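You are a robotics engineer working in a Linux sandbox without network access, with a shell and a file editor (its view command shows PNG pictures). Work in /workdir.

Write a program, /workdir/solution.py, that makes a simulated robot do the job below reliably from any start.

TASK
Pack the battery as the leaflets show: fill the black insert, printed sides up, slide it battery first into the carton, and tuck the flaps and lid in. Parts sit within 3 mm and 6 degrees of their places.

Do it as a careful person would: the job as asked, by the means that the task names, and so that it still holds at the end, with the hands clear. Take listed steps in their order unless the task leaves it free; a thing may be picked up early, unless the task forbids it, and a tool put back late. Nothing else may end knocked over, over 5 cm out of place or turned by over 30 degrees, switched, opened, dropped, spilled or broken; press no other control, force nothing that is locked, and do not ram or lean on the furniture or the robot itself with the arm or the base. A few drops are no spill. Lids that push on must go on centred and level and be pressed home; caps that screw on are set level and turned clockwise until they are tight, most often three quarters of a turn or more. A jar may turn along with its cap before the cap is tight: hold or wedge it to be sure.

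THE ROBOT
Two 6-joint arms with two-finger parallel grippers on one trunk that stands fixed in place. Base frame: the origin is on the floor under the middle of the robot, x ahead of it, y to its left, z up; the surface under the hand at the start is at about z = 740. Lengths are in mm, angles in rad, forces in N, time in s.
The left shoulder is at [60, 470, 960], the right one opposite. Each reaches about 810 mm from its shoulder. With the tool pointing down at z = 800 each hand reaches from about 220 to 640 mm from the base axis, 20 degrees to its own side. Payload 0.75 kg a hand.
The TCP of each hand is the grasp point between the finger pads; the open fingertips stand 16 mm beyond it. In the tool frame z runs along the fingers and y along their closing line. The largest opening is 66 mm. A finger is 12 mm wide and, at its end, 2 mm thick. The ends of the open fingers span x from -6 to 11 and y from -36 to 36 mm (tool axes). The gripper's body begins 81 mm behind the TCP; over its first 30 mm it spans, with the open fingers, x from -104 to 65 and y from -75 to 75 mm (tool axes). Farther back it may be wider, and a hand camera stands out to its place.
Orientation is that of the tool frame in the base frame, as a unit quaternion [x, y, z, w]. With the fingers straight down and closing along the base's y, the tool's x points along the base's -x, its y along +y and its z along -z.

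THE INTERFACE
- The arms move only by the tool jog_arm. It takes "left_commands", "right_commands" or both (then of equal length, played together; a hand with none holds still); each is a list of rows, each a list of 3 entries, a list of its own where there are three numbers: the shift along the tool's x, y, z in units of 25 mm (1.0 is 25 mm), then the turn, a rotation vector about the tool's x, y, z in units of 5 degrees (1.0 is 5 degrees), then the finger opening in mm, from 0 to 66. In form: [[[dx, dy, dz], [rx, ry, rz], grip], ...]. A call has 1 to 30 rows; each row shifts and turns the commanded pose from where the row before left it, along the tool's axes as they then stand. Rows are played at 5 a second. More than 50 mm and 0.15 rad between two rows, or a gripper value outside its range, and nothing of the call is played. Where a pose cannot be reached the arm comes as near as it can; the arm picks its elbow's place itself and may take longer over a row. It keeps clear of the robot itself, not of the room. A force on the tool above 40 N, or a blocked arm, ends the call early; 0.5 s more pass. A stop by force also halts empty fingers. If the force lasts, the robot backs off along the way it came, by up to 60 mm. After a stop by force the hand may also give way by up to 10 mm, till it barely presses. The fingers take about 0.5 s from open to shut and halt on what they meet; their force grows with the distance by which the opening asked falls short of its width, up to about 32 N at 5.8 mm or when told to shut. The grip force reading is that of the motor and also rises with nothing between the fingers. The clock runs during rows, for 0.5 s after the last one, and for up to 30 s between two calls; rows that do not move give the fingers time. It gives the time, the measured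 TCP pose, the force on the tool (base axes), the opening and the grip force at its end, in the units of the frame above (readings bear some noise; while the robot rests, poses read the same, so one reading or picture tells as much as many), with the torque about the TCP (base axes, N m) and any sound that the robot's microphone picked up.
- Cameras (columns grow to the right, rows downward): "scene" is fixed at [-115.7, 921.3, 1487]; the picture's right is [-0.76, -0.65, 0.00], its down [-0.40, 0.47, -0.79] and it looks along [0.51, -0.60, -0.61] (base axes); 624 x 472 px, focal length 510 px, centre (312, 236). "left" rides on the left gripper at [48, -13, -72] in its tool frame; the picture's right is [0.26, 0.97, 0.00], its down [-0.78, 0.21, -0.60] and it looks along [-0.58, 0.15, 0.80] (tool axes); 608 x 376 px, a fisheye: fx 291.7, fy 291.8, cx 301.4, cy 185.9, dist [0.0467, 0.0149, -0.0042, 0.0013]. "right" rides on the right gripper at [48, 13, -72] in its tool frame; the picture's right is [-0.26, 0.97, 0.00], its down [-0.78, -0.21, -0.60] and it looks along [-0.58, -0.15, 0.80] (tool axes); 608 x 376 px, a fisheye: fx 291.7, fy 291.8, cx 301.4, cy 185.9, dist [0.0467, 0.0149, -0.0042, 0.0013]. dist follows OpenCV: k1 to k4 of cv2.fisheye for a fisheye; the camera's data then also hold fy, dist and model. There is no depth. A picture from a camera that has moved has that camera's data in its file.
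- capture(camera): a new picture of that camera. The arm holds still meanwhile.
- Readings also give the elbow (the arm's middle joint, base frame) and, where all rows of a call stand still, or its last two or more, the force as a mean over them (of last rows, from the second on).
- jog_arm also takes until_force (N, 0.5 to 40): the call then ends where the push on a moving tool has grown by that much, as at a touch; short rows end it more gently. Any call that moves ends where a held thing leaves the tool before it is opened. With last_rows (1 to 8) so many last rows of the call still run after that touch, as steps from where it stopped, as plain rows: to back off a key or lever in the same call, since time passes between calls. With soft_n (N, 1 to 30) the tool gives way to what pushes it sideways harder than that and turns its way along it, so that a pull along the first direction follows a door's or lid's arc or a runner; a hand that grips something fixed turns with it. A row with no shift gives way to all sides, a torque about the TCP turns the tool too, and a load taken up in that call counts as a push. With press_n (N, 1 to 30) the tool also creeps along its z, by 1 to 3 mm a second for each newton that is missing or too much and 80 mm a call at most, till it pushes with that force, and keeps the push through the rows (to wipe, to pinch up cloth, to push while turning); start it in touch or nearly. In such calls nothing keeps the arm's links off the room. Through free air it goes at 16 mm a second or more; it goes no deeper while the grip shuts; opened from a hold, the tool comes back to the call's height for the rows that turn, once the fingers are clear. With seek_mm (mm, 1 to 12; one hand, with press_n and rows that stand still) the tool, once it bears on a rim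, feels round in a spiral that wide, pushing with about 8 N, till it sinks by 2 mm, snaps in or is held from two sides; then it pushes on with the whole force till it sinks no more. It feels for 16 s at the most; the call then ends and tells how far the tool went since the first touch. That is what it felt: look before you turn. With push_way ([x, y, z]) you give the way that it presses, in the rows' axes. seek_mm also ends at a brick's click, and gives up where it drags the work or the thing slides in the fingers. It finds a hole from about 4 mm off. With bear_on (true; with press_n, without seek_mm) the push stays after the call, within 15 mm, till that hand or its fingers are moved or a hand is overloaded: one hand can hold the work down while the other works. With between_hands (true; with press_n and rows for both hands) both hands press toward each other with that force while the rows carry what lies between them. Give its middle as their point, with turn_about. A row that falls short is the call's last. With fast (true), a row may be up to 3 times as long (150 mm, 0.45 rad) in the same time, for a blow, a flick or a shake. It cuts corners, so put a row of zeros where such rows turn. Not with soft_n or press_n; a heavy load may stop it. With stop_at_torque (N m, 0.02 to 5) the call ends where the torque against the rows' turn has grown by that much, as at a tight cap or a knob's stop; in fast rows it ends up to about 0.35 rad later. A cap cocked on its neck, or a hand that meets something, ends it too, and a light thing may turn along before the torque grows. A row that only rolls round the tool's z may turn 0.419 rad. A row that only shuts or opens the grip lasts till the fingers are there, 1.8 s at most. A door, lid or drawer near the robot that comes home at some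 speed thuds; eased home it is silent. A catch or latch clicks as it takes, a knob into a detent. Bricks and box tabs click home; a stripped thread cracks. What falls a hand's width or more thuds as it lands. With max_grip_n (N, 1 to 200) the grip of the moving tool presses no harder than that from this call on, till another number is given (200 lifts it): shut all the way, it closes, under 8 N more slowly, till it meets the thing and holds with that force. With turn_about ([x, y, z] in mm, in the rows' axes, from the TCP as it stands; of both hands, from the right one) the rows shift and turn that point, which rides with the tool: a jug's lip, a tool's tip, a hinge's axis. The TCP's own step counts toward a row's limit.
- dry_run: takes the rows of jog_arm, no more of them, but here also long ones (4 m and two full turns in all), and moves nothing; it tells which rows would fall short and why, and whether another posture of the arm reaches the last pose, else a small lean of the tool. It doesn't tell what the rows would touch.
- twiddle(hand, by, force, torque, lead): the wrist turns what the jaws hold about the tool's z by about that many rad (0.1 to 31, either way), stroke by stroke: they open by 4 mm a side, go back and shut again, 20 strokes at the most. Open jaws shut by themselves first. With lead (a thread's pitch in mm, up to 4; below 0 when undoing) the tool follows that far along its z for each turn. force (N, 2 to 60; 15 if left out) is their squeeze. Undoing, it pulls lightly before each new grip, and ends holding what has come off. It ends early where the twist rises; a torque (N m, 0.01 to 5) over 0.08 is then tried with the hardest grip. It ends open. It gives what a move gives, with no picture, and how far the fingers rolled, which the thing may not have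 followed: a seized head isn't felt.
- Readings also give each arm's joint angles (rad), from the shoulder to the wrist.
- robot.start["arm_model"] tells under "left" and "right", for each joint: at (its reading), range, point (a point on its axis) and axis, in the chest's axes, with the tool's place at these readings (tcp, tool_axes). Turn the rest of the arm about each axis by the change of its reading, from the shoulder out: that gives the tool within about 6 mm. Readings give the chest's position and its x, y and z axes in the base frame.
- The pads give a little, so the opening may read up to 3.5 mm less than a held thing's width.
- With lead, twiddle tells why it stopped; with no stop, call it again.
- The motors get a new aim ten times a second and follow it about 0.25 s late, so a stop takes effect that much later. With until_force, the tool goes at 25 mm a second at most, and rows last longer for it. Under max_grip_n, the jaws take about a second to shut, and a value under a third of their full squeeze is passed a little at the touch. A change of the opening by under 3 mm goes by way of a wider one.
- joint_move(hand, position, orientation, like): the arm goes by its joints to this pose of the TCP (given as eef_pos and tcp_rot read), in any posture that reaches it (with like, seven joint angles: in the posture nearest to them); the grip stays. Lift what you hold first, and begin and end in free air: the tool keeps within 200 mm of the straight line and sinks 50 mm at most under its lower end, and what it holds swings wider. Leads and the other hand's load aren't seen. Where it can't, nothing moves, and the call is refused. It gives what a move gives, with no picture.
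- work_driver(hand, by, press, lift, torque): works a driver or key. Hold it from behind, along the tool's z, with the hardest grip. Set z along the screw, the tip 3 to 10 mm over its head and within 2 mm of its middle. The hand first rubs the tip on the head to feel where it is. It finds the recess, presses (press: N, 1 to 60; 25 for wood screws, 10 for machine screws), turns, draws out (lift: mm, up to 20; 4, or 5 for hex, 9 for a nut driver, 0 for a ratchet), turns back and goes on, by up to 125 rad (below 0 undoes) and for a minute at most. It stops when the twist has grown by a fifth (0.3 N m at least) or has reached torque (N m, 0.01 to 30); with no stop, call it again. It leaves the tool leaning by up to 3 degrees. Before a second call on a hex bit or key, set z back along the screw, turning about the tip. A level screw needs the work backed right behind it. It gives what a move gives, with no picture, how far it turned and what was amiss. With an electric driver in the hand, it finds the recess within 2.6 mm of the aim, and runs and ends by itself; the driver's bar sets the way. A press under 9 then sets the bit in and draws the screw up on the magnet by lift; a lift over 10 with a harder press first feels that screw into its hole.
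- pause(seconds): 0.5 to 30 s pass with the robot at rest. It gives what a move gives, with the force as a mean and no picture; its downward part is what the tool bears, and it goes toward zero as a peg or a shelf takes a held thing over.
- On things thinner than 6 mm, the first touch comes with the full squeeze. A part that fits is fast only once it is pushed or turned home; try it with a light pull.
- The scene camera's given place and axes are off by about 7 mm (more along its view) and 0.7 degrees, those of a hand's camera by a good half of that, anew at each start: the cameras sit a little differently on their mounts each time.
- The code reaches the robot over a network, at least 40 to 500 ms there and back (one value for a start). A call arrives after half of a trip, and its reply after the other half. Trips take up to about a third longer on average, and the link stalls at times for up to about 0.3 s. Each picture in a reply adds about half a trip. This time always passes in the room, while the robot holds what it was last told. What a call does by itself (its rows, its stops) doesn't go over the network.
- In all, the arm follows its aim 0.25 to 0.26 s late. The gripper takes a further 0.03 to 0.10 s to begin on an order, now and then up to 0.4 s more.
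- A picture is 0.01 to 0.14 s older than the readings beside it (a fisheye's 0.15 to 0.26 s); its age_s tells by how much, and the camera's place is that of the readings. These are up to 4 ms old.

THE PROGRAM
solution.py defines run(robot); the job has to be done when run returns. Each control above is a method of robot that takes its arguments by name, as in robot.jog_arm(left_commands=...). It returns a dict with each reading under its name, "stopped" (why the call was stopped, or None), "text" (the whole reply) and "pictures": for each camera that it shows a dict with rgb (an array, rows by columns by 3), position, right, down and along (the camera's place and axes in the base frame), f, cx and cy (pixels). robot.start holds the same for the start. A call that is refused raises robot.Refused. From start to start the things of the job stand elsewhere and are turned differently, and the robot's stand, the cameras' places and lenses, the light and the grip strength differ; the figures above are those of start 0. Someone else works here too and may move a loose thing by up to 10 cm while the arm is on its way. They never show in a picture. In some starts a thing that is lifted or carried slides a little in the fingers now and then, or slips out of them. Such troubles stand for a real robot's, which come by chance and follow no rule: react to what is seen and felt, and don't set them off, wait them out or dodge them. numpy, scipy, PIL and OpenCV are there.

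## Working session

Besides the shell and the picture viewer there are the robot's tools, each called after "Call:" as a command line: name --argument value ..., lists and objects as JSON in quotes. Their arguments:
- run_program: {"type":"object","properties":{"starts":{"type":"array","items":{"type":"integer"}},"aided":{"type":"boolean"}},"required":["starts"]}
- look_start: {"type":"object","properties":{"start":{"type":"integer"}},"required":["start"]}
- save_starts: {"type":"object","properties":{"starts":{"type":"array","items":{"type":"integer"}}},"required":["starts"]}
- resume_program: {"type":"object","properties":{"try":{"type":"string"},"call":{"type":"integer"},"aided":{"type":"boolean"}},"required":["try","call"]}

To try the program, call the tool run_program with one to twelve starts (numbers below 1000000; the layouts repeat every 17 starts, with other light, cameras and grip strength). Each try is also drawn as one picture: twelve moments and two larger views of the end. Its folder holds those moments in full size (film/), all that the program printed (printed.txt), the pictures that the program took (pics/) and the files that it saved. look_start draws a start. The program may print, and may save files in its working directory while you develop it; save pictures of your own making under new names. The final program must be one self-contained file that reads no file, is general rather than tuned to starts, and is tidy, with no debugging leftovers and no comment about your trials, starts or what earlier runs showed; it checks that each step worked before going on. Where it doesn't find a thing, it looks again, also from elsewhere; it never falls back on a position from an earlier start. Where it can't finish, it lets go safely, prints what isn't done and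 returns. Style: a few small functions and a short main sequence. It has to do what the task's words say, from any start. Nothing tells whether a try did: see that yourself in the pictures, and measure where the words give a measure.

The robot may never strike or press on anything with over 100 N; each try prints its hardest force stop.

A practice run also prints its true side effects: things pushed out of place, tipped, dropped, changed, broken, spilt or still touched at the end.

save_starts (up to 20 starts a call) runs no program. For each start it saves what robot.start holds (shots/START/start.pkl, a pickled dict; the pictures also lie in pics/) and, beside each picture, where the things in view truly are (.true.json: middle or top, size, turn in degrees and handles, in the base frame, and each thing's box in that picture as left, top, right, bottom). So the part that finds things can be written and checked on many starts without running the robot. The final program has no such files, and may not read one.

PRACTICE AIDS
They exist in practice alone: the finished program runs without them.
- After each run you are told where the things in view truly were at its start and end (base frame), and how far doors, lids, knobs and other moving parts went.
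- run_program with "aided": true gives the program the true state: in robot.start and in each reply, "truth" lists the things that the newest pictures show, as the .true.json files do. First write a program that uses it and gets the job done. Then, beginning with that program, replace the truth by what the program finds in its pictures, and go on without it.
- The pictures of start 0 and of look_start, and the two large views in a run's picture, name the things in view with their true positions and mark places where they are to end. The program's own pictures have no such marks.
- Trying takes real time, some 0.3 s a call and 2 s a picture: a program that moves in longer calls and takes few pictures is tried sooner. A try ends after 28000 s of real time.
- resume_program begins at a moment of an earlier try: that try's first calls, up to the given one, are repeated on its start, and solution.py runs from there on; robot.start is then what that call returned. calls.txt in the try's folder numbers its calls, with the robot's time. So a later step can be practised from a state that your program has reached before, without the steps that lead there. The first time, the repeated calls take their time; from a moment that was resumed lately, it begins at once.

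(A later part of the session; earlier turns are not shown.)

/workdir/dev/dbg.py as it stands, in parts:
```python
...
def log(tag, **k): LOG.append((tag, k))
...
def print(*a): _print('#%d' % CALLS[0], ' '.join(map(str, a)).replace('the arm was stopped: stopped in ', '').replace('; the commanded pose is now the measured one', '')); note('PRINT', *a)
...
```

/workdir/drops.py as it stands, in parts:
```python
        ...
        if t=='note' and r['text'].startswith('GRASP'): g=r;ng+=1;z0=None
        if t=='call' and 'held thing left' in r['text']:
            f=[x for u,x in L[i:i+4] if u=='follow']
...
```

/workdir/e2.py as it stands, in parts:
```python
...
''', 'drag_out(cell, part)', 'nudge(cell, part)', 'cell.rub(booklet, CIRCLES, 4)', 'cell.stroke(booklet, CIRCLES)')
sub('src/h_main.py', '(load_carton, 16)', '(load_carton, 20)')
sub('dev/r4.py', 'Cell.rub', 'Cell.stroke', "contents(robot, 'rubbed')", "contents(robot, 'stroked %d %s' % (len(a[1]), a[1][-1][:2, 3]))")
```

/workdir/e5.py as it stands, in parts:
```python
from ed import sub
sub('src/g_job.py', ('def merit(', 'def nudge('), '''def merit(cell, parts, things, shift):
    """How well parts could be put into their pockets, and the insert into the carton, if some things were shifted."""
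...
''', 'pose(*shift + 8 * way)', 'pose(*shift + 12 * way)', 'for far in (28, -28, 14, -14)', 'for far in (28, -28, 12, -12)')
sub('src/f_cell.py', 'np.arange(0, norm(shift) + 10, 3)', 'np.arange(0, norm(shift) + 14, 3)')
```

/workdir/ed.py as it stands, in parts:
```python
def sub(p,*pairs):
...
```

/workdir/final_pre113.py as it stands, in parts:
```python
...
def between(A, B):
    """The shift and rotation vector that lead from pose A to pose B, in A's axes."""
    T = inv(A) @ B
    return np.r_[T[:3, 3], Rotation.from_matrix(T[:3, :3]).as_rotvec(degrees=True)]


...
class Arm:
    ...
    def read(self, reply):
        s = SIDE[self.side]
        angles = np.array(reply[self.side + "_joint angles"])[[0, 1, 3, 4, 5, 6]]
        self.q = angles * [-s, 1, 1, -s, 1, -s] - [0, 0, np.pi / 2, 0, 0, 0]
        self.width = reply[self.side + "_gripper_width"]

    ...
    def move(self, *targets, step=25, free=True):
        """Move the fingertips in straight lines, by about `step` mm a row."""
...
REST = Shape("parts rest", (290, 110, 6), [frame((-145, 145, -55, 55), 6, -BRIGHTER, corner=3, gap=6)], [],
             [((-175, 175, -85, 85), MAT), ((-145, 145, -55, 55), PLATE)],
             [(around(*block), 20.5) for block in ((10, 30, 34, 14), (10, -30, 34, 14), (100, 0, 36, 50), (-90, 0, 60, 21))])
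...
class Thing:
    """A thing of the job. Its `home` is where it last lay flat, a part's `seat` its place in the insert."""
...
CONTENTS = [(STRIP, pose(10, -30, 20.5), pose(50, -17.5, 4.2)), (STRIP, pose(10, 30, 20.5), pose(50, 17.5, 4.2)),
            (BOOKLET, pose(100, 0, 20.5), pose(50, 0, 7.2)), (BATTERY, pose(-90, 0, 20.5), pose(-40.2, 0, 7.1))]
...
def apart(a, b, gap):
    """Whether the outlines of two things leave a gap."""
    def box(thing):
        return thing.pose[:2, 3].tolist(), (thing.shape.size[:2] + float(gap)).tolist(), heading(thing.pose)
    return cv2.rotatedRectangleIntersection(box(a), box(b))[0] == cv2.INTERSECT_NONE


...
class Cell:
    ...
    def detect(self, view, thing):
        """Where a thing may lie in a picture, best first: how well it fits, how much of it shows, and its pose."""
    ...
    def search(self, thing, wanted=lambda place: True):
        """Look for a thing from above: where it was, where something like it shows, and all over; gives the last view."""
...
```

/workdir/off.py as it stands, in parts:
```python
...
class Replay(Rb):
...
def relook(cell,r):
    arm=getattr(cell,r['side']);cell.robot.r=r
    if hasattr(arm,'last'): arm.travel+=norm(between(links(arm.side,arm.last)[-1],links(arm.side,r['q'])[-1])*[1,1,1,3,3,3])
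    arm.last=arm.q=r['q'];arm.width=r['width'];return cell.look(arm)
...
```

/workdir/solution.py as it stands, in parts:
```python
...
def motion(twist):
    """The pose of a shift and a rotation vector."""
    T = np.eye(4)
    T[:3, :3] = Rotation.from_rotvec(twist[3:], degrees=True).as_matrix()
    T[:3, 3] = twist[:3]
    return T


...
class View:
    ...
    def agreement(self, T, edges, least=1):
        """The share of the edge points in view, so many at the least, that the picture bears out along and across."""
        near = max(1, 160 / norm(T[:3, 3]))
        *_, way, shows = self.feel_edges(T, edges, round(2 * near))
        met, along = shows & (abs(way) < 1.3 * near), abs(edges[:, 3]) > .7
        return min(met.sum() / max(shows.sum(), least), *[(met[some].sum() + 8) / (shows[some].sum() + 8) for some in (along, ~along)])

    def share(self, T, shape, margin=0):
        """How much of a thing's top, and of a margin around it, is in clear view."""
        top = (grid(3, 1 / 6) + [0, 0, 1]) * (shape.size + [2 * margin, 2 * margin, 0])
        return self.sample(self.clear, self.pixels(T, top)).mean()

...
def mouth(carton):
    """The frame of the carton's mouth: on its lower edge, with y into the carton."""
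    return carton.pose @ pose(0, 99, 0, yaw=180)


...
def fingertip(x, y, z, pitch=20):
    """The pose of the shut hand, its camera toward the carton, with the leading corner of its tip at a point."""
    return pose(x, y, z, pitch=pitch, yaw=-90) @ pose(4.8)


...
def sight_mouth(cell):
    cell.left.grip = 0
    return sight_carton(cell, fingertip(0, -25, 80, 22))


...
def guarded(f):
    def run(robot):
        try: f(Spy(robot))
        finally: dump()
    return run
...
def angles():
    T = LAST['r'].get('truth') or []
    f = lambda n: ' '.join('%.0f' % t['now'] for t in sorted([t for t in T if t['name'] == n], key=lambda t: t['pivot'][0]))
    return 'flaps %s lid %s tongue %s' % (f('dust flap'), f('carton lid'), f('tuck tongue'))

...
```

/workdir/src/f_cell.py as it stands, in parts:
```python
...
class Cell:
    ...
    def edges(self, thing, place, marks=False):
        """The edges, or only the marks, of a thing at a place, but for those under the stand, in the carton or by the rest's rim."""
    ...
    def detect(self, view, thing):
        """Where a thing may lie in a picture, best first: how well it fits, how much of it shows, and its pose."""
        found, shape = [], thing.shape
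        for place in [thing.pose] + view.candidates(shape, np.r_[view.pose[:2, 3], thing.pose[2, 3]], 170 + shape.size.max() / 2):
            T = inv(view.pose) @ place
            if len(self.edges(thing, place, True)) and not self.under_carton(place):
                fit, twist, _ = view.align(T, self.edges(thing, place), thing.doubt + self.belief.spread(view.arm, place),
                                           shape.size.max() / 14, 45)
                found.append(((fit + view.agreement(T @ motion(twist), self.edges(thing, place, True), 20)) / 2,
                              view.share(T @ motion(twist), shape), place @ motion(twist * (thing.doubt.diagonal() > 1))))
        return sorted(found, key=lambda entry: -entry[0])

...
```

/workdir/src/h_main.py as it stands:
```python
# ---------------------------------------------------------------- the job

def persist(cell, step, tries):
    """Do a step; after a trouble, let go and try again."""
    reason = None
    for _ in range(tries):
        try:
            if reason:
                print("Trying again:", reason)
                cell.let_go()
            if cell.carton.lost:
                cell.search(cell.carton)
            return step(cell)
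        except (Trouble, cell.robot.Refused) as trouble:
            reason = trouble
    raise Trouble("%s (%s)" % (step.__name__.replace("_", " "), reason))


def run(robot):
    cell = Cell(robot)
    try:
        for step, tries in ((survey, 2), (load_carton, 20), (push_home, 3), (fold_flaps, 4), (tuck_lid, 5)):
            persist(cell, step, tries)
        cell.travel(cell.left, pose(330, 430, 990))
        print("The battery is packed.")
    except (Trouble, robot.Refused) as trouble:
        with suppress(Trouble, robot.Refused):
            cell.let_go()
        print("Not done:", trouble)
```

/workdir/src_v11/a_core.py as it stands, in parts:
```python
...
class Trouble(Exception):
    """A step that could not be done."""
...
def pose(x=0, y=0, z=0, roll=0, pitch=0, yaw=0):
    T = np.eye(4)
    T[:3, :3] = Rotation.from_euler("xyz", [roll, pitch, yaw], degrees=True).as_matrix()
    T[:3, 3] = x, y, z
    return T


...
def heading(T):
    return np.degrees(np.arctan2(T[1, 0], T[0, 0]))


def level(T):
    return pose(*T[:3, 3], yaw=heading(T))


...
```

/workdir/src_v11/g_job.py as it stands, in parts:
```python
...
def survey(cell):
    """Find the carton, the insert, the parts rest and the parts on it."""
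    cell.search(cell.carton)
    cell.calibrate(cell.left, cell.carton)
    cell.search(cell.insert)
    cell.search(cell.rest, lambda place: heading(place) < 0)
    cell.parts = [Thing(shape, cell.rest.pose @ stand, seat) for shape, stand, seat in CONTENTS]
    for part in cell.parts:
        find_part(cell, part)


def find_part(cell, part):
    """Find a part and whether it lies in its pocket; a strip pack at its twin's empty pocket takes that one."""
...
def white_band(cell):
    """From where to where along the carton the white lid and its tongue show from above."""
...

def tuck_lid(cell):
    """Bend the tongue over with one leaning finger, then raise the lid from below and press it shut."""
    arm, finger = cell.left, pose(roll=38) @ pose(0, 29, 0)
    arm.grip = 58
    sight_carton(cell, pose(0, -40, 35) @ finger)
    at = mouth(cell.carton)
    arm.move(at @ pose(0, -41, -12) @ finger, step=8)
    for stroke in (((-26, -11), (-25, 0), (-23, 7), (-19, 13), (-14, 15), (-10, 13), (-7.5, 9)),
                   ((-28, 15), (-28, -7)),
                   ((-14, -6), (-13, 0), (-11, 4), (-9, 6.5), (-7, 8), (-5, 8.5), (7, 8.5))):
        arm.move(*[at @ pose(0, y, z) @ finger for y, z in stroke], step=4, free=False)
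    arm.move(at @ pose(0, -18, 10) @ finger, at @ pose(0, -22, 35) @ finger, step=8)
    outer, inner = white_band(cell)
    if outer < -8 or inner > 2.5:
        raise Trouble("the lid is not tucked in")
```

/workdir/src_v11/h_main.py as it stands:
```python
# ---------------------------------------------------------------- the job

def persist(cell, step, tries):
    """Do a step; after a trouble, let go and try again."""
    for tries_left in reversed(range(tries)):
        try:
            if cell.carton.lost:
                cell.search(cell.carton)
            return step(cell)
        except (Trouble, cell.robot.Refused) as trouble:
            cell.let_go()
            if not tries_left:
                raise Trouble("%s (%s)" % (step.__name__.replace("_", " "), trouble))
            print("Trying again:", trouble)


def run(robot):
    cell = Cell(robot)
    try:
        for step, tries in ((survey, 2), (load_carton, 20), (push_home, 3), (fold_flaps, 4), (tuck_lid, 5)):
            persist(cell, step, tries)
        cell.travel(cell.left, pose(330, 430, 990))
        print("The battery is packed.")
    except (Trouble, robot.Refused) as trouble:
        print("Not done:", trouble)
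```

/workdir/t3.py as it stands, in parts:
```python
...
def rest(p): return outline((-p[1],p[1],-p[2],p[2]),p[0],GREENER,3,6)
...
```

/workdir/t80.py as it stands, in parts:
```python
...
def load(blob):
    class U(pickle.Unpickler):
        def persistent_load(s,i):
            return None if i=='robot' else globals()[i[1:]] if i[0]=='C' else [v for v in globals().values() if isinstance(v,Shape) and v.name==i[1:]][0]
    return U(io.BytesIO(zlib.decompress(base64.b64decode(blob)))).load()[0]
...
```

View /workdir/v/a.png

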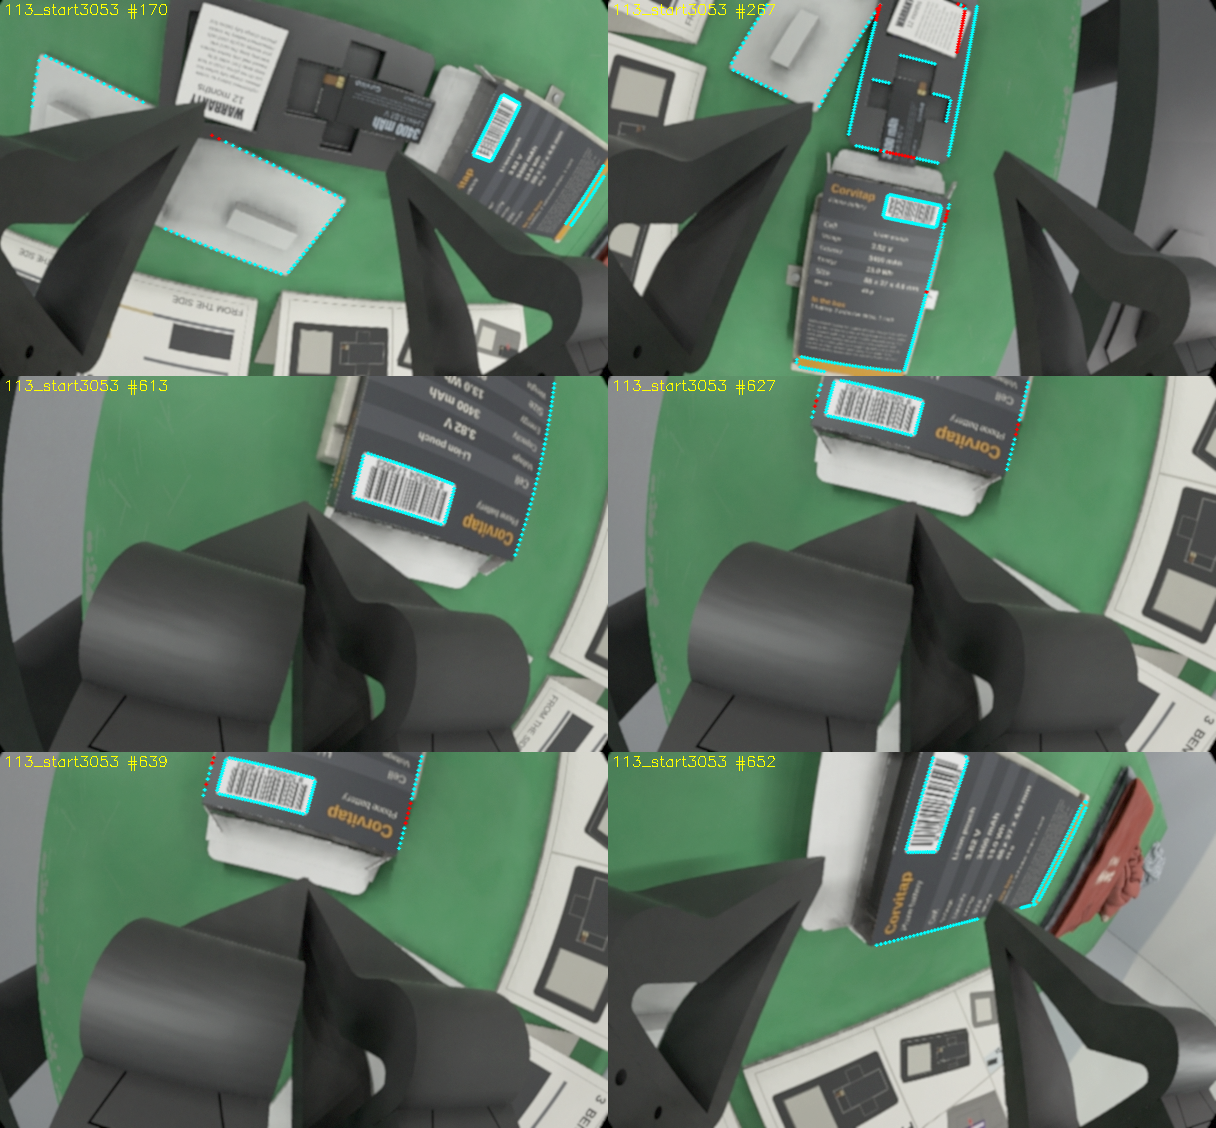

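```bash
cd /workdir && cat > /tmp/p.py <<'EOF'
from ed import sub
sub('src/g_job.py', '''    cell.search(cell.rest, lambda place: heading(place) < 0)
    cell.parts = [Thing(shape, cell.rest.pose @ stand, seat) for shape, stand, seat in CONTENTS]
    for part in cell.parts:
        find_part(cell, part)
''', '''    cell.search(cell.rest, lambda place: heading(place) < 0 and apart(Thing(REST, place), cell.insert, -20))
    cell.parts = [Thing(shape, cell.rest.pose @ stand, seat) for shape, stand, seat in CONTENTS]
    for part in cell.parts:
        find_part(cell, part)
    if all(norm((part.pose - part.home)[:2, 3]) > 20 for part in cell.parts):
        cell.rest.pose = level(cell.parts[-1].pose @ inv(CONTENTS[-1][1]))
        raise Trouble("the parts rest is not under the parts")
''')
sub('src/g_job.py', '''def tuck_lid(cell):
    """Bend the tongue over with one leaning finger, then raise the lid from below and press it shut."""
''', '''def fold_lid(cell, approach):
    """Bend the tongue over with one leaning finger, then raise the lid from below and press it shut."""
''')
sub('src/g_job.py', '''    arm.move(at @ pose(0, -41, -12) @ finger, step=8)
''', '''    arm.move(*[at @ pose(0, y, z) @ finger for y, z in approach], step=8)
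''')
sub('src/g_job.py', '''    outer, inner = white_band(cell)
    if outer < -8 or inner > 2.5:
        raise Trouble("the lid is not tucked in")''', '''

def tuck_lid(cell):
    """Tuck the lid in; if the finger misses it, come from lower, for it may have been bent down."""
    for approach in ([(-41, -12)], [(-41, -24), (-15, -23), (-22, -16)]):
        fold_lid(cell, approach)
        outer, inner = white_band(cell)
        if outer >= -8 and inner <= 2.5:
            return
    raise Trouble("the lid is not tucked in")''')
sub('src/h_main.py', '(survey, 2)', '(survey, 3)')
sub('src/h_main.py', '(tuck_lid, 5)', '(tuck_lid, 4)')
EOF
PYTHONPATH=. python3 /tmp/p.py; tail -32 src/g_job.py; cat off.py; grep -n "def level" -A4 src/a_core.py
```

```text
def white_band(cell):
    """From where to where along the carton the white lid and its tongue show from above."""
    view = sight_mouth(cell)
    ys = np.arange(-24, 16, .25)
    points = np.array([[(x, y, 19) for x in range(8, 44, 3)] for y in ys])
    white = np.median(view.colours(mouth(cell.carton), points).min(2), axis=1)
    band = ys[white > .6 * white.max()]
    return band.min(), band.max()


def fold_lid(cell, approach):
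    """Bend the tongue over with one leaning finger, then raise the lid from below and press it shut."""
    arm, finger = cell.left, pose(roll=38) @ pose(0, 29, 0)
    arm.grip = 58
    sight_carton(cell, pose(0, -40, 35) @ finger)
    at = mouth(cell.carton)
    arm.move(*[at @ pose(0, y, z) @ finger for y, z in approach], step=8)
    for stroke in (((-26, -11), (-25, 0), (-23, 7), (-19, 13), (-14, 15), (-10, 13), (-7.5, 9)),
                   ((-28, 15), (-28, -7)),
                   ((-14, -6), (-13, 0), (-11, 4), (-9, 6.5), (-7, 8), (-5, 8.5), (7, 8.5))):
        arm.move(*[at @ pose(0, y, z) @ finger for y, z in stroke], step=4, free=False)
    arm.move(at @ pose(0, -18, 10) @ finger, at @ pose(0, -22, 35) @ finger, step=8)


def tuck_lid(cell):
    """Tuck the lid in; if the finger misses it, come from lower, for it may have been bent down."""
    for approach in ([(-41, -12)], [(-41, -24), (-15, -23), (-22, -16)]):
        fold_lid(cell, approach)
        outer, inner = white_band(cell)
        if outer >= -8 and inner <= 2.5:
            return
    raise Trouble("the lid is not tucked in")
# offline helpers
from tools import pickle,save,tile,zoom,plot
import glob
for f in('a_core','b_arm','c_shapes','d_vision'): exec(open('src/%s.py'%f).read())
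np.set_printoptions(precision=2,suppress=True,linewidth=200)
class Rb: start=pickle.load(open('/workdir/shots/0/start.pkl','rb'))
def pics(run): return [r for t,r in pickle.load(open('runs/%s/log.pkl'%run,'rb')) if t=='pic']
def mount(arm,view):
    T=inv(arm.camera);tw,known,met,shown=view.align(T,finger_edges(arm.width),arm.camera_doubt,min(24,2+8*arm.camera_doubt[0,0]**.5))
    if met>.5*shown: arm.camera=inv(T@motion(tw));arm.camera_doubt=inv(inv(arm.camera_doubt)+known)
    return tw,met,shown
def mkview(arm,r,cal=False):
    if hasattr(arm,'last'): arm.travel+=norm(between(links(arm.side,arm.last)[-1],links(arm.side,r['q'])[-1])*[1,1,1,3,3,3])
    arm.last=arm.q=r['q'];arm.width=r['width'];v=View(arm,r['picture'])
    if cal: v.cal=mount(arm,v)
    for h in finger_hulls(arm.width): v.hide(inv(arm.camera),h)
    return v
NAMES={'insert':'pocket insert','parts rest':'parts rest','strip pack':'adhesive strip pack','booklet':'warranty booklet','battery':'replacement battery','carton':'open battery carton'}
def truths(P):
    T={}
    for r in P:
        for t in r['truth'] or []:
            if 'yaw' in t and not any(norm(u[:2,3]-t['centre'][:2])<3 for u in T.get(t['name'],[])): T.setdefault(t['name'],[]).append(pose(*t['centre'][:2],740 if t['name']=='parts rest' else t['foot_top_z'][0],yaw=t['yaw']))
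    return T
def draw(view,T,edges,im=None,s=2):
    if im is None: im=cv2.resize(view.lens['rgb'],None,fx=s,fy=s,interpolation=cv2.INTER_CUBIC)
    at,n,way,shows=view.feel_edges(T,edges,2)
    for a,w in zip(at[shows],way[shows]): cv2.circle(im,tuple(((a+.5)*s*8-4).astype(int)),10,(0,255,255) if abs(w)<1 else (255,0,0),-1,cv2.LINE_AA,3)
    return im
for f in sorted(glob.glob('src/[e-z]_*.py')): exec(open(f).read())
class Replay(Rb):
    def capture(s,camera): return {'pictures':{camera:s.r['picture']}}
def relook(cell,r):
    arm=getattr(cell,r['side']);cell.robot.r=r
    if hasattr(arm,'last'): arm.travel+=norm(between(links(arm.side,arm.last)[-1],links(arm.side,r['q'])[-1])*[1,1,1,3,3,3])
    arm.last=arm.q=r['q'];arm.width=r['width'];return cell.look(arm)
Replay.joint_move=lambda s,**k: Rb.start
53:def level(T):
54-    return pose(*T[:3, 3], yaw=heading(T))
55-
56-
57-def up(T, height):
```

```bash
cd /workdir && cat > t81.py <<'EOF'
from off import *
import sys,io,zlib,base64,time
run=sys.argv[1];L=pickle.load(open('runs/%s/log.pkl'%run,'rb'))
c=[r for t,r in L if t=='check' and r['name']==sys.argv[2]][-1]
rb=Replay()
class U(pickle.Unpickler):
    def persistent_load(s,i): return rb if i=='robot' else globals()[i[1:]] if i[0]=='C' else [v for v in globals().values() if isinstance(v,Shape) and v.name==i[1:]][0]
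cell,=U(io.BytesIO(zlib.decompress(base64.b64decode(c['blob'])))).load()
for r in [r for t,r in L if t=='pic' and c['call']<r['call']<=int(sys.argv[3])]:
    arm=cell.left;arm.offsets=r['offsets'];v=relook(cell,r)
    f=cell.detect(v,cell.insert)[:2]
    tr=[t for t in r['truth'] or [] if t['name']=='pocket insert']
    print(r['call'],*['| %.2f sh %.2f %s y%.0f'%(a,b,p[:3,3].round(),heading(p)) for a,b,p in f],tr and (tr[0]['centre'],tr[0]['yaw'],tr[0]['tilt']))
EOF
timeout 500 python3 t81.py 113_start3053 trouble1 230
```

```text
170 | 0.74 sh 0.82 [425. 267. 742.] y-88 | 0.74 sh 0.82 [425. 267. 742.] y-88 ([417.0, 269.0, 750.0], -89.0, 2)
172 | 0.65 sh 1.00 [429. 270. 747.] y-87 | 0.64 sh 1.00 [429. 270. 747.] y-87 ([417.0, 269.0, 750.0], -89.0, 2)
174 | 0.66 sh 1.00 [428. 268. 744.] y-88 | 0.64 sh 1.00 [428. 268. 744.] y-88 ([417.0, 269.0, 750.0], -89.0, 2)
176 | 0.70 sh 0.96 [428. 267. 744.] y-88 | 0.70 sh 0.96 [428. 267. 744.] y-88 ([417.0, 269.0, 750.0], -89.0, 2)
178 | 0.70 sh 0.57 [424. 269. 739.] y-87 | 0.61 sh 0.55 [499. 113. 750.] y-105 ([417.0, 269.0, 750.0], -89.0, 2)
180 | 0.77 sh 0.82 [426. 350. 743.] y92 | 0.61 sh 0.49 [429. 270. 747.] y-88 ([417.0, 269.0, 750.0], -89.0, 2)
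182 | 0.64 sh 0.94 [429. 267. 742.] y-88 | 0.64 sh 0.94 [429. 267. 742.] y-88 ([417.0, 269.0, 750.0], -89.0, 2)
184 | 0.92 sh 0.51 [423. 269. 746.] y-89 | 0.84 sh 0.57 [421. 349. 742.] y91 ([417.0, 269.0, 750.0], -89.0, 2)
186 | 0.63 sh 1.00 [429. 268. 747.] y-88 | 0.63 sh 1.00 [429. 268. 747.] y-88 ([417.0, 269.0, 750.0], -89.0, 2)
188 | 0.56 sh 0.37 [430. 277. 749.] y-88 | 0.33 sh 0.88 [432. 385. 751.] y86 ([417.0, 269.0, 750.0], -89.0, 2)
191 | 0.49 sh 0.86 [517. 135. 756.] y-106 | 0.48 sh 0.43 [429. 267. 742.] y-88 ([417.0, 269.0, 750.0], -89.0, 2)
193 | 0.54 sh 0.80 [189.  93. 748.] y-89 | 0.43 sh 0.67 [190.  98. 749.] y91 ([417.0, 269.0, 750.0], -89.0, 2)
195 | 0.67 sh 0.84 [425. 351. 743.] y85 | 0.56 sh 1.00 [426. 269. 746.] y-88 ([417.0, 269.0, 750.0], -89.0, 2)
197 | 0.65 sh 1.00 [428. 268. 744.] y-88 | 0.65 sh 1.00 [428. 268. 744.] y-88 ([417.0, 269.0, 750.0], -89.0, 2)
199 | 0.59 sh 1.00 [428. 268. 743.] y-88 | 0.59 sh 1.00 [428. 268. 743.] y-88 ([417.0, 269.0, 750.0], -89.0, 2)
201 | 0.52 sh 1.00 [428. 268. 743.] y-88 | 0.52 sh 1.00 [428. 268. 743.] y-88 ([417.0, 269.0, 750.0], -89.0, 2)
203 | 0.69 sh 0.96 [428. 267. 745.] y-88 | 0.69 sh 0.96 [428. 267. 745.] y-88 ([417.0, 269.0, 750.0], -89.0, 2)
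205 | 0.70 sh 0.55 [425. 270. 738.] y-87 | 0.62 sh 0.57 [503. 133. 754.] y75 ([417.0, 269.0, 750.0], -89.0, 2)
207 | 0.77 sh 0.84 [426. 349. 742.] y92 | 0.60 sh 0.47 [429. 269. 750.] y-88 ([417.0, 269.0, 750.0], -89.0, 2)
209 | 0.71 sh 0.90 [428. 268. 744.] y-88 | 0.71 sh 0.90 [428. 268. 744.] y-88 ([417.0, 269.0, 750.0], -89.0, 2)
211 | 0.51 sh 0.94 [428. 268. 744.] y-88 | 0.51 sh 0.94 [428. 268. 744.] y-88 ([417.0, 269.0, 750.0], -89.0, 2)
213 | 0.92 sh 0.49 [426. 269. 746.] y-88 | 0.84 sh 0.55 [424. 350. 744.] y91 ([417.0, 269.0, 750.0], -89.0, 2)
215 | 0.63 sh 1.00 [429. 268. 747.] y-88 | 0.63 sh 1.00 [429. 268. 746.] y-88 ([417.0, 269.0, 750.0], -89.0, 2)
217 | 0.59 sh 0.37 [431. 277. 751.] y-88 | 0.46 sh 0.86 [427. 381. 746.] y-88 ([417.0, 269.0, 750.0], -89.0, 2)
220 | 0.65 sh 0.43 [428. 262. 744.] y-86 | 0.47 sh 0.86 [516. 134. 754.] y-106 ([417.0, 269.0, 750.0], -89.0, 2)
222 | 0.72 sh 0.31 [423. 272. 740.] y-86 | 0.43 sh 0.80 [192.  90. 752.] y-89 ([417.0, 269.0, 750.0], -89.0, 2)
224 | 0.65 sh 0.82 [422. 389. 740.] y-89 | 0.64 sh 1.00 [426. 270. 746.] y-90 ([417.0, 269.0, 750.0], -89.0, 2)
226 | 0.62 sh 1.00 [429. 267. 743.] y-88 | 0.57 sh 1.00 [432. 269. 747.] y-86 ([417.0, 269.0, 750.0], -89.0, 2)
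228 | 0.52 sh 0.69 [513. 139. 737.] y-105 | 0.52 sh 1.00 [429. 269. 745.] y-88 ([417.0, 269.0, 750.0], -89.0, 2)
230 | 0.55 sh 1.00 [428. 268. 743.] y-88 | 0.55 sh 1.00 [428. 268. 743.] y-88 ([417.0, 269.0, 750.0], -89.0, 2)
```

```bash
cd /workdir && cat > t82.py <<'EOF'
# near-miss fits for a lost insert
from off import *
import sys,io,zlib,base64,time
for run in sorted(glob.glob('runs/*/log.pkl'),reverse=True):
    if int(run[5:8])<80: break
    try: txt=open(run.replace('log.pkl','printed.txt')).read()
    except Exception: continue
    if 'insert' not in txt.replace('END insert','') and 'held thing' not in txt: continue
    L=pickle.load(open(run,'rb'))
    for c in [r for t,r in L if t=='check' and r['name'].startswith('trouble')]:
        rb=Replay()
        class U(pickle.Unpickler):
            def persistent_load(s,i): return rb if i=='robot' else globals()[i[1:]] if i[0]=='C' else [v for v in globals().values() if isinstance(v,Shape) and v.name==i[1:]][0]
        try:
            cell,=U(io.BytesIO(zlib.decompress(base64.b64decode(c['blob'])))).load()
            if not cell.insert.lost: continue
            ad=[r for t,r in L if t=='note' and r['call']>=c['call'] and r['text'].startswith('ADOPT insert True')]
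            if not ad: continue
            end=ad[0]['call'];fin=np.array(ad[0]['text'].split('->')[1].split(']')[0].replace('[','').split(),float)
            for r in [r for t,r in L if t=='pic' and c['call']<r['call']<=end][:5]:
                arm=getattr(cell,r['side']);arm.offsets=r['offsets'];v=relook(cell,r)
                out=[]
                for a,b,p in cell.detect(v,cell.insert):
                    if norm(between(cell.insert.pose,p))<45 and a>.5:
                        e=norm(p[:2,3]-fin[:2]);y=abs((heading(p)-fin[5]+180)%360-180)
                        out.append('%s %.2f sh %.2f e%.0f y%.0f'%('FALSE' if e>7 or y>5 else 'ok',a,b,e,y))
                print(run[5:-8],r['call'],end,'off %.0f'%norm(cell.insert.pose[:2,3]-fin[:2]),*sorted(set(out)),sep=' | ',flush=True)
        except Exception as e: print(run,c['name'],'ERR',repr(e)[:80],flush=True)
EOF
cp -r src /tmp/src_t82; (timeout 900 nice python3 t82.py > /tmp/t82.txt 2>&1 &); sleep 150; cat /tmp/t82.txt
```

```text
113_start3053 | 170 | 267 | off 3 | ok 0.74 sh 0.82 e3 y0
113_start3053 | 172 | 267 | off 3 | ok 0.64 sh 1.00 e1 y1 | ok 0.65 sh 1.00 e1 y1
113_start3053 | 174 | 267 | off 3 | ok 0.64 sh 1.00 e1 y0 | ok 0.66 sh 1.00 e1 y0
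113_start3053 | 176 | 267 | off 3 | ok 0.70 sh 0.96 e1 y0
113_start3053 | 178 | 267 | off 3 | ok 0.70 sh 0.57 e4 y1
113_start3053 | 199 | 267 | off 3 | ok 0.59 sh 1.00 e0 y0
113_start3053 | 201 | 267 | off 3 | ok 0.52 sh 1.00 e0 y0 | ok 0.53 sh 1.00 e3 y0
113_start3053 | 203 | 267 | off 3 | ok 0.69 sh 0.96 e2 y0
113_start3053 | 205 | 267 | off 3 | ok 0.72 sh 0.55 e3 y1
113_start3053 | 207 | 267 | off 3 | ok 0.60 sh 0.47 e1 y1
113_start3053 | 228 | 267 | off 3 | ok 0.52 sh 1.00 e1 y0 | ok 0.52 sh 1.00 e1 y1
113_start3053 | 230 | 267 | off 3 | ok 0.55 sh 1.00 e0 y0 | ok 0.64 sh 1.00 e0 y1
113_start3053 | 232 | 267 | off 3 | ok 0.66 sh 0.96 e2 y1
113_start3053 | 234 | 267 | off 3 | ok 0.67 sh 0.53 e4 y1
113_start3053 | 236 | 267 | off 3 | ok 0.58 sh 0.47 e3 y1
113_start3053 | 257 | 267 | off 3 | ok 0.51 sh 1.00 e1 y0
113_start3053 | 259 | 267 | off 3 | ok 0.51 sh 1.00 e3 y0 | ok 0.57 sh 1.00 e1 y1
113_start3053 | 261 | 267 | off 3 | ok 0.64 sh 0.96 e2 y0 | ok 0.66 sh 0.96 e2 y0
113_start3053 | 263 | 267 | off 3 | ok 0.72 sh 0.53 e3 y1
113_start3053 | 265 | 267 | off 3 | ok 0.60 sh 0.49 e3 y1
113_start3053 | 384 | 388 | off 2 | ok 0.84 sh 0.78 e5 y1
113_start3053 | 388 | 388 | off 2 | ok 0.89 sh 1.00 e2 y0
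113_start3053 | 457 | 464 | off 1 | ok 0.66 sh 0.98 e2 y0
113_start3053 | 460 | 464 | off 1 | FALSE 0.63 sh 1.00 e9 y0 | FALSE 0.78 sh 1.00 e9 y0
113_start3053 | 462 | 464 | off 1 | ok 0.64 sh 1.00 e1 y0
113_start3053 | 464 | 464 | off 1 | ok 0.83 sh 0.92 e0 y0
113_start3051 | 220 | 220 | off 24 | ok 1.00 sh 0.90 e0 y0
112_start3043 | 232 | 261 | off 1 | ok 0.78 sh 0.86 e2 y1
112_start3043 | 234 | 261 | off 1 | ok 0.64 sh 1.00 e1 y0 | ok 0.66 sh 1.00 e2 y0
112_start3043 | 236 | 261 | off 1 | ok 0.73 sh 1.00 e2 y0
112_start3043 | 238 | 261 | off 1 | ok 0.74 sh 0.94 e1 y0
112_start3043 | 240 | 261 | off 1 | ok 0.68 sh 1.00 e2 y0
112_start3041 | 29 | 33 | off 97
112_start3041 | 33 | 33 | off 97
112_start3024 | 29 | 33 | off 70
112_start3024 | 33 | 33 | off 70
111_start3017 | 37 | 37 | off 47
111_start3016 | 26 | 29 | off 97
111_start3016 | 29 | 29 | off 97
086_start2047 | 41 | 45 | off 3 | ok 0.99 sh 0.80 e2 y0
086_start2047 | 45 | 45 | off 3 | ok 1.00 sh 1.00 e3 y0
086_start2047 | 355 | 355 | off 1 | ok 0.96 sh 0.88 e1 y0
086_start2046 | 299 | 299 | off 2 | ok 1.00 sh 0.84 e0 y0
086_start2045 | 342 | 342 | off 1 | ok 1.00 sh 0.82 e0 y0
086_start2044 | 270 | 270 | off 1 | ok 0.86 sh 0.84 e1 y0
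086_start2043 | 46 | 46 | off 10 | ok 1.00 sh 0.84 e2 y0
086_start2042 | 48 | 48 | off 1 | ok 1.00 sh 0.84 e0 y0
086_start2042 | 285 | 293 | off 3 | ok 0.99 sh 0.78 e1 y0
086_start2042 | 289 | 293 | off 3 | ok 0.67 sh 1.00 e1 y0 | ok 0.74 sh 1.00 e1 y0
086_start2042 | 291 | 293 | off 3 | ok 0.68 sh 1.00 e1 y0
086_start2042 | 293 | 293 | off 3 | ok 1.00 sh 1.00 e0 y0
086_start2041 | 369 | 369 | off 3 | ok 1.00 sh 0.86 e1 y0
086_start2040 | 40 | 44 | off 4 | ok 0.70 sh 0.88 e1 y0
086_start2040 | 44 | 44 | off 4 | ok 0.91 sh 0.98 e2 y0
086_start2040 | 70 | 70 | off 5 | ok 0.99 sh 0.84 e3 y1
086_start2040 | 280 | 290 | off 0 | ok 0.78 sh 0.86 e0 y0
086_start2040 | 282 | 290 | off 0 | ok 0.54 sh 1.00 e1 y0 | ok 0.55 sh 1.00 e1 y0
086_start2040 | 284 | 290 | off 0 | ok 0.73 sh 1.00 e2 y0 | ok 0.74 sh 1.00 e2 y0
086_start2040 | 286 | 290 | off 0 | ok 0.61 sh 0.98 e2 y0 | ok 0.64 sh 0.98 e2 y1
086_start2040 | 288 | 290 | off 0 | ok 0.78 sh 1.00 e3 y0
084_start2037 | 46 | 46 | off 2 | ok 0.93 sh 0.84 e0 y0
084_start2032 | 292 | 292 | off 1 | ok 1.00 sh 0.82 e1 y1
084_start2029 | 39 | 39 | off 3 | ok 1.00 sh 0.88 e0 y0
084_start2024 | 356 | 359 | off 3 | ok 0.70 sh 0.84 e2 y1
084_start2024 | 359 | 359 | off 3 | ok 0.84 sh 1.00 e3 y0
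080_start2015 | 31 | 69 | off 35 | ok 0.90 sh 0.90 e2 y0
080_start2015 | 35 | 69 | off 35 | ok 0.91 sh 1.00 e2 y0
080_start2015 | 37 | 69 | off 35 | ok 0.96 sh 0.84 e2 y0
080_start2015 | 39 | 69 | off 35 | ok 1.00 sh 0.61 e1 y0
080_start2015 | 41 | 69 | off 35 | ok 1.00 sh 0.98 e2 y0
080_start2015 | 63 | 69 | off 36 | ok 0.98 sh 1.00 e1 y0
080_start2015 | 65 | 69 | off 36 | ok 0.88 sh 1.00 e0 y0
080_start2015 | 67 | 69 | off 36 | ok 0.86 sh 1.00 e0 y0
080_start2015 | 69 | 69 | off 36 | ok 1.00 sh 0.86 e1 y0
080_start2000 | 259 | 259 | off 1 | ok 0.94 sh 0.84 e2 y0 | ok 0.95 sh 0.84 e2 y0
```

```bash
cd /workdir && pkill -f t82.py; cat > /tmp/p.py <<'EOF'
from ed import sub
sub('src/f_cell.py', '''                found.append(((fit + view.agreement(T @ motion(twist), self.edges(thing, place, True), 20)) / 2,
                              view.share(T @ motion(twist), shape), place @ motion(twist * (thing.doubt.diagonal() > 1))))
''', '''                fit = (fit + view.agreement(T @ motion(twist), self.edges(thing, place, True), 20)) / 2
                if thing is self.insert and norm(between(thing.pose, place)) < 45:
                    fit += .15                      # near where it was, stray parts may cover its marks
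                found.append((fit, view.share(T @ motion(twist), shape), place @ motion(twist * (thing.doubt.diagonal() > 1))))
''')
EOF
PYTHONPATH=. python3 /tmp/p.py
cat > dev/z3.py <<'EOF'
# bend the lid down before tucking it, to practise that
_persist3 = persist
def persist(cell, step, tries):
    if step is tuck_lid:
        far = np.random.default_rng(int(abs(np.sum(cell.robot.start['left_eef_pos'])) * 1000)).uniform(130, 165)
        arm = cell.left; sight_mouth(cell); at = mouth(cell.carton)
        arc = [at @ fingertip(0, -20 * np.sin(a), 20 * np.cos(a), 30) for a in np.radians(np.linspace(75, far, 7))]
        arm.move(arc[0]); arm.move(*arc[1:], step=4, free=False); arm.move(*arc[::-1], step=8, free=False)
        sight_mouth(cell); print('bent to %.0f:' % far, angles())
    return _persist3(cell, step, tries)
_fold = fold_lid
def fold_lid(cell, approach):
    print('fold', len(approach), angles()); _fold(cell, approach)
_run = run
def run(robot):
    _run(robot)
run = guarded(run)
EOF
python3 build.py final && cp solution.py final_pre114.py && python3 build.py z3.py
```

```text
(no output)
```

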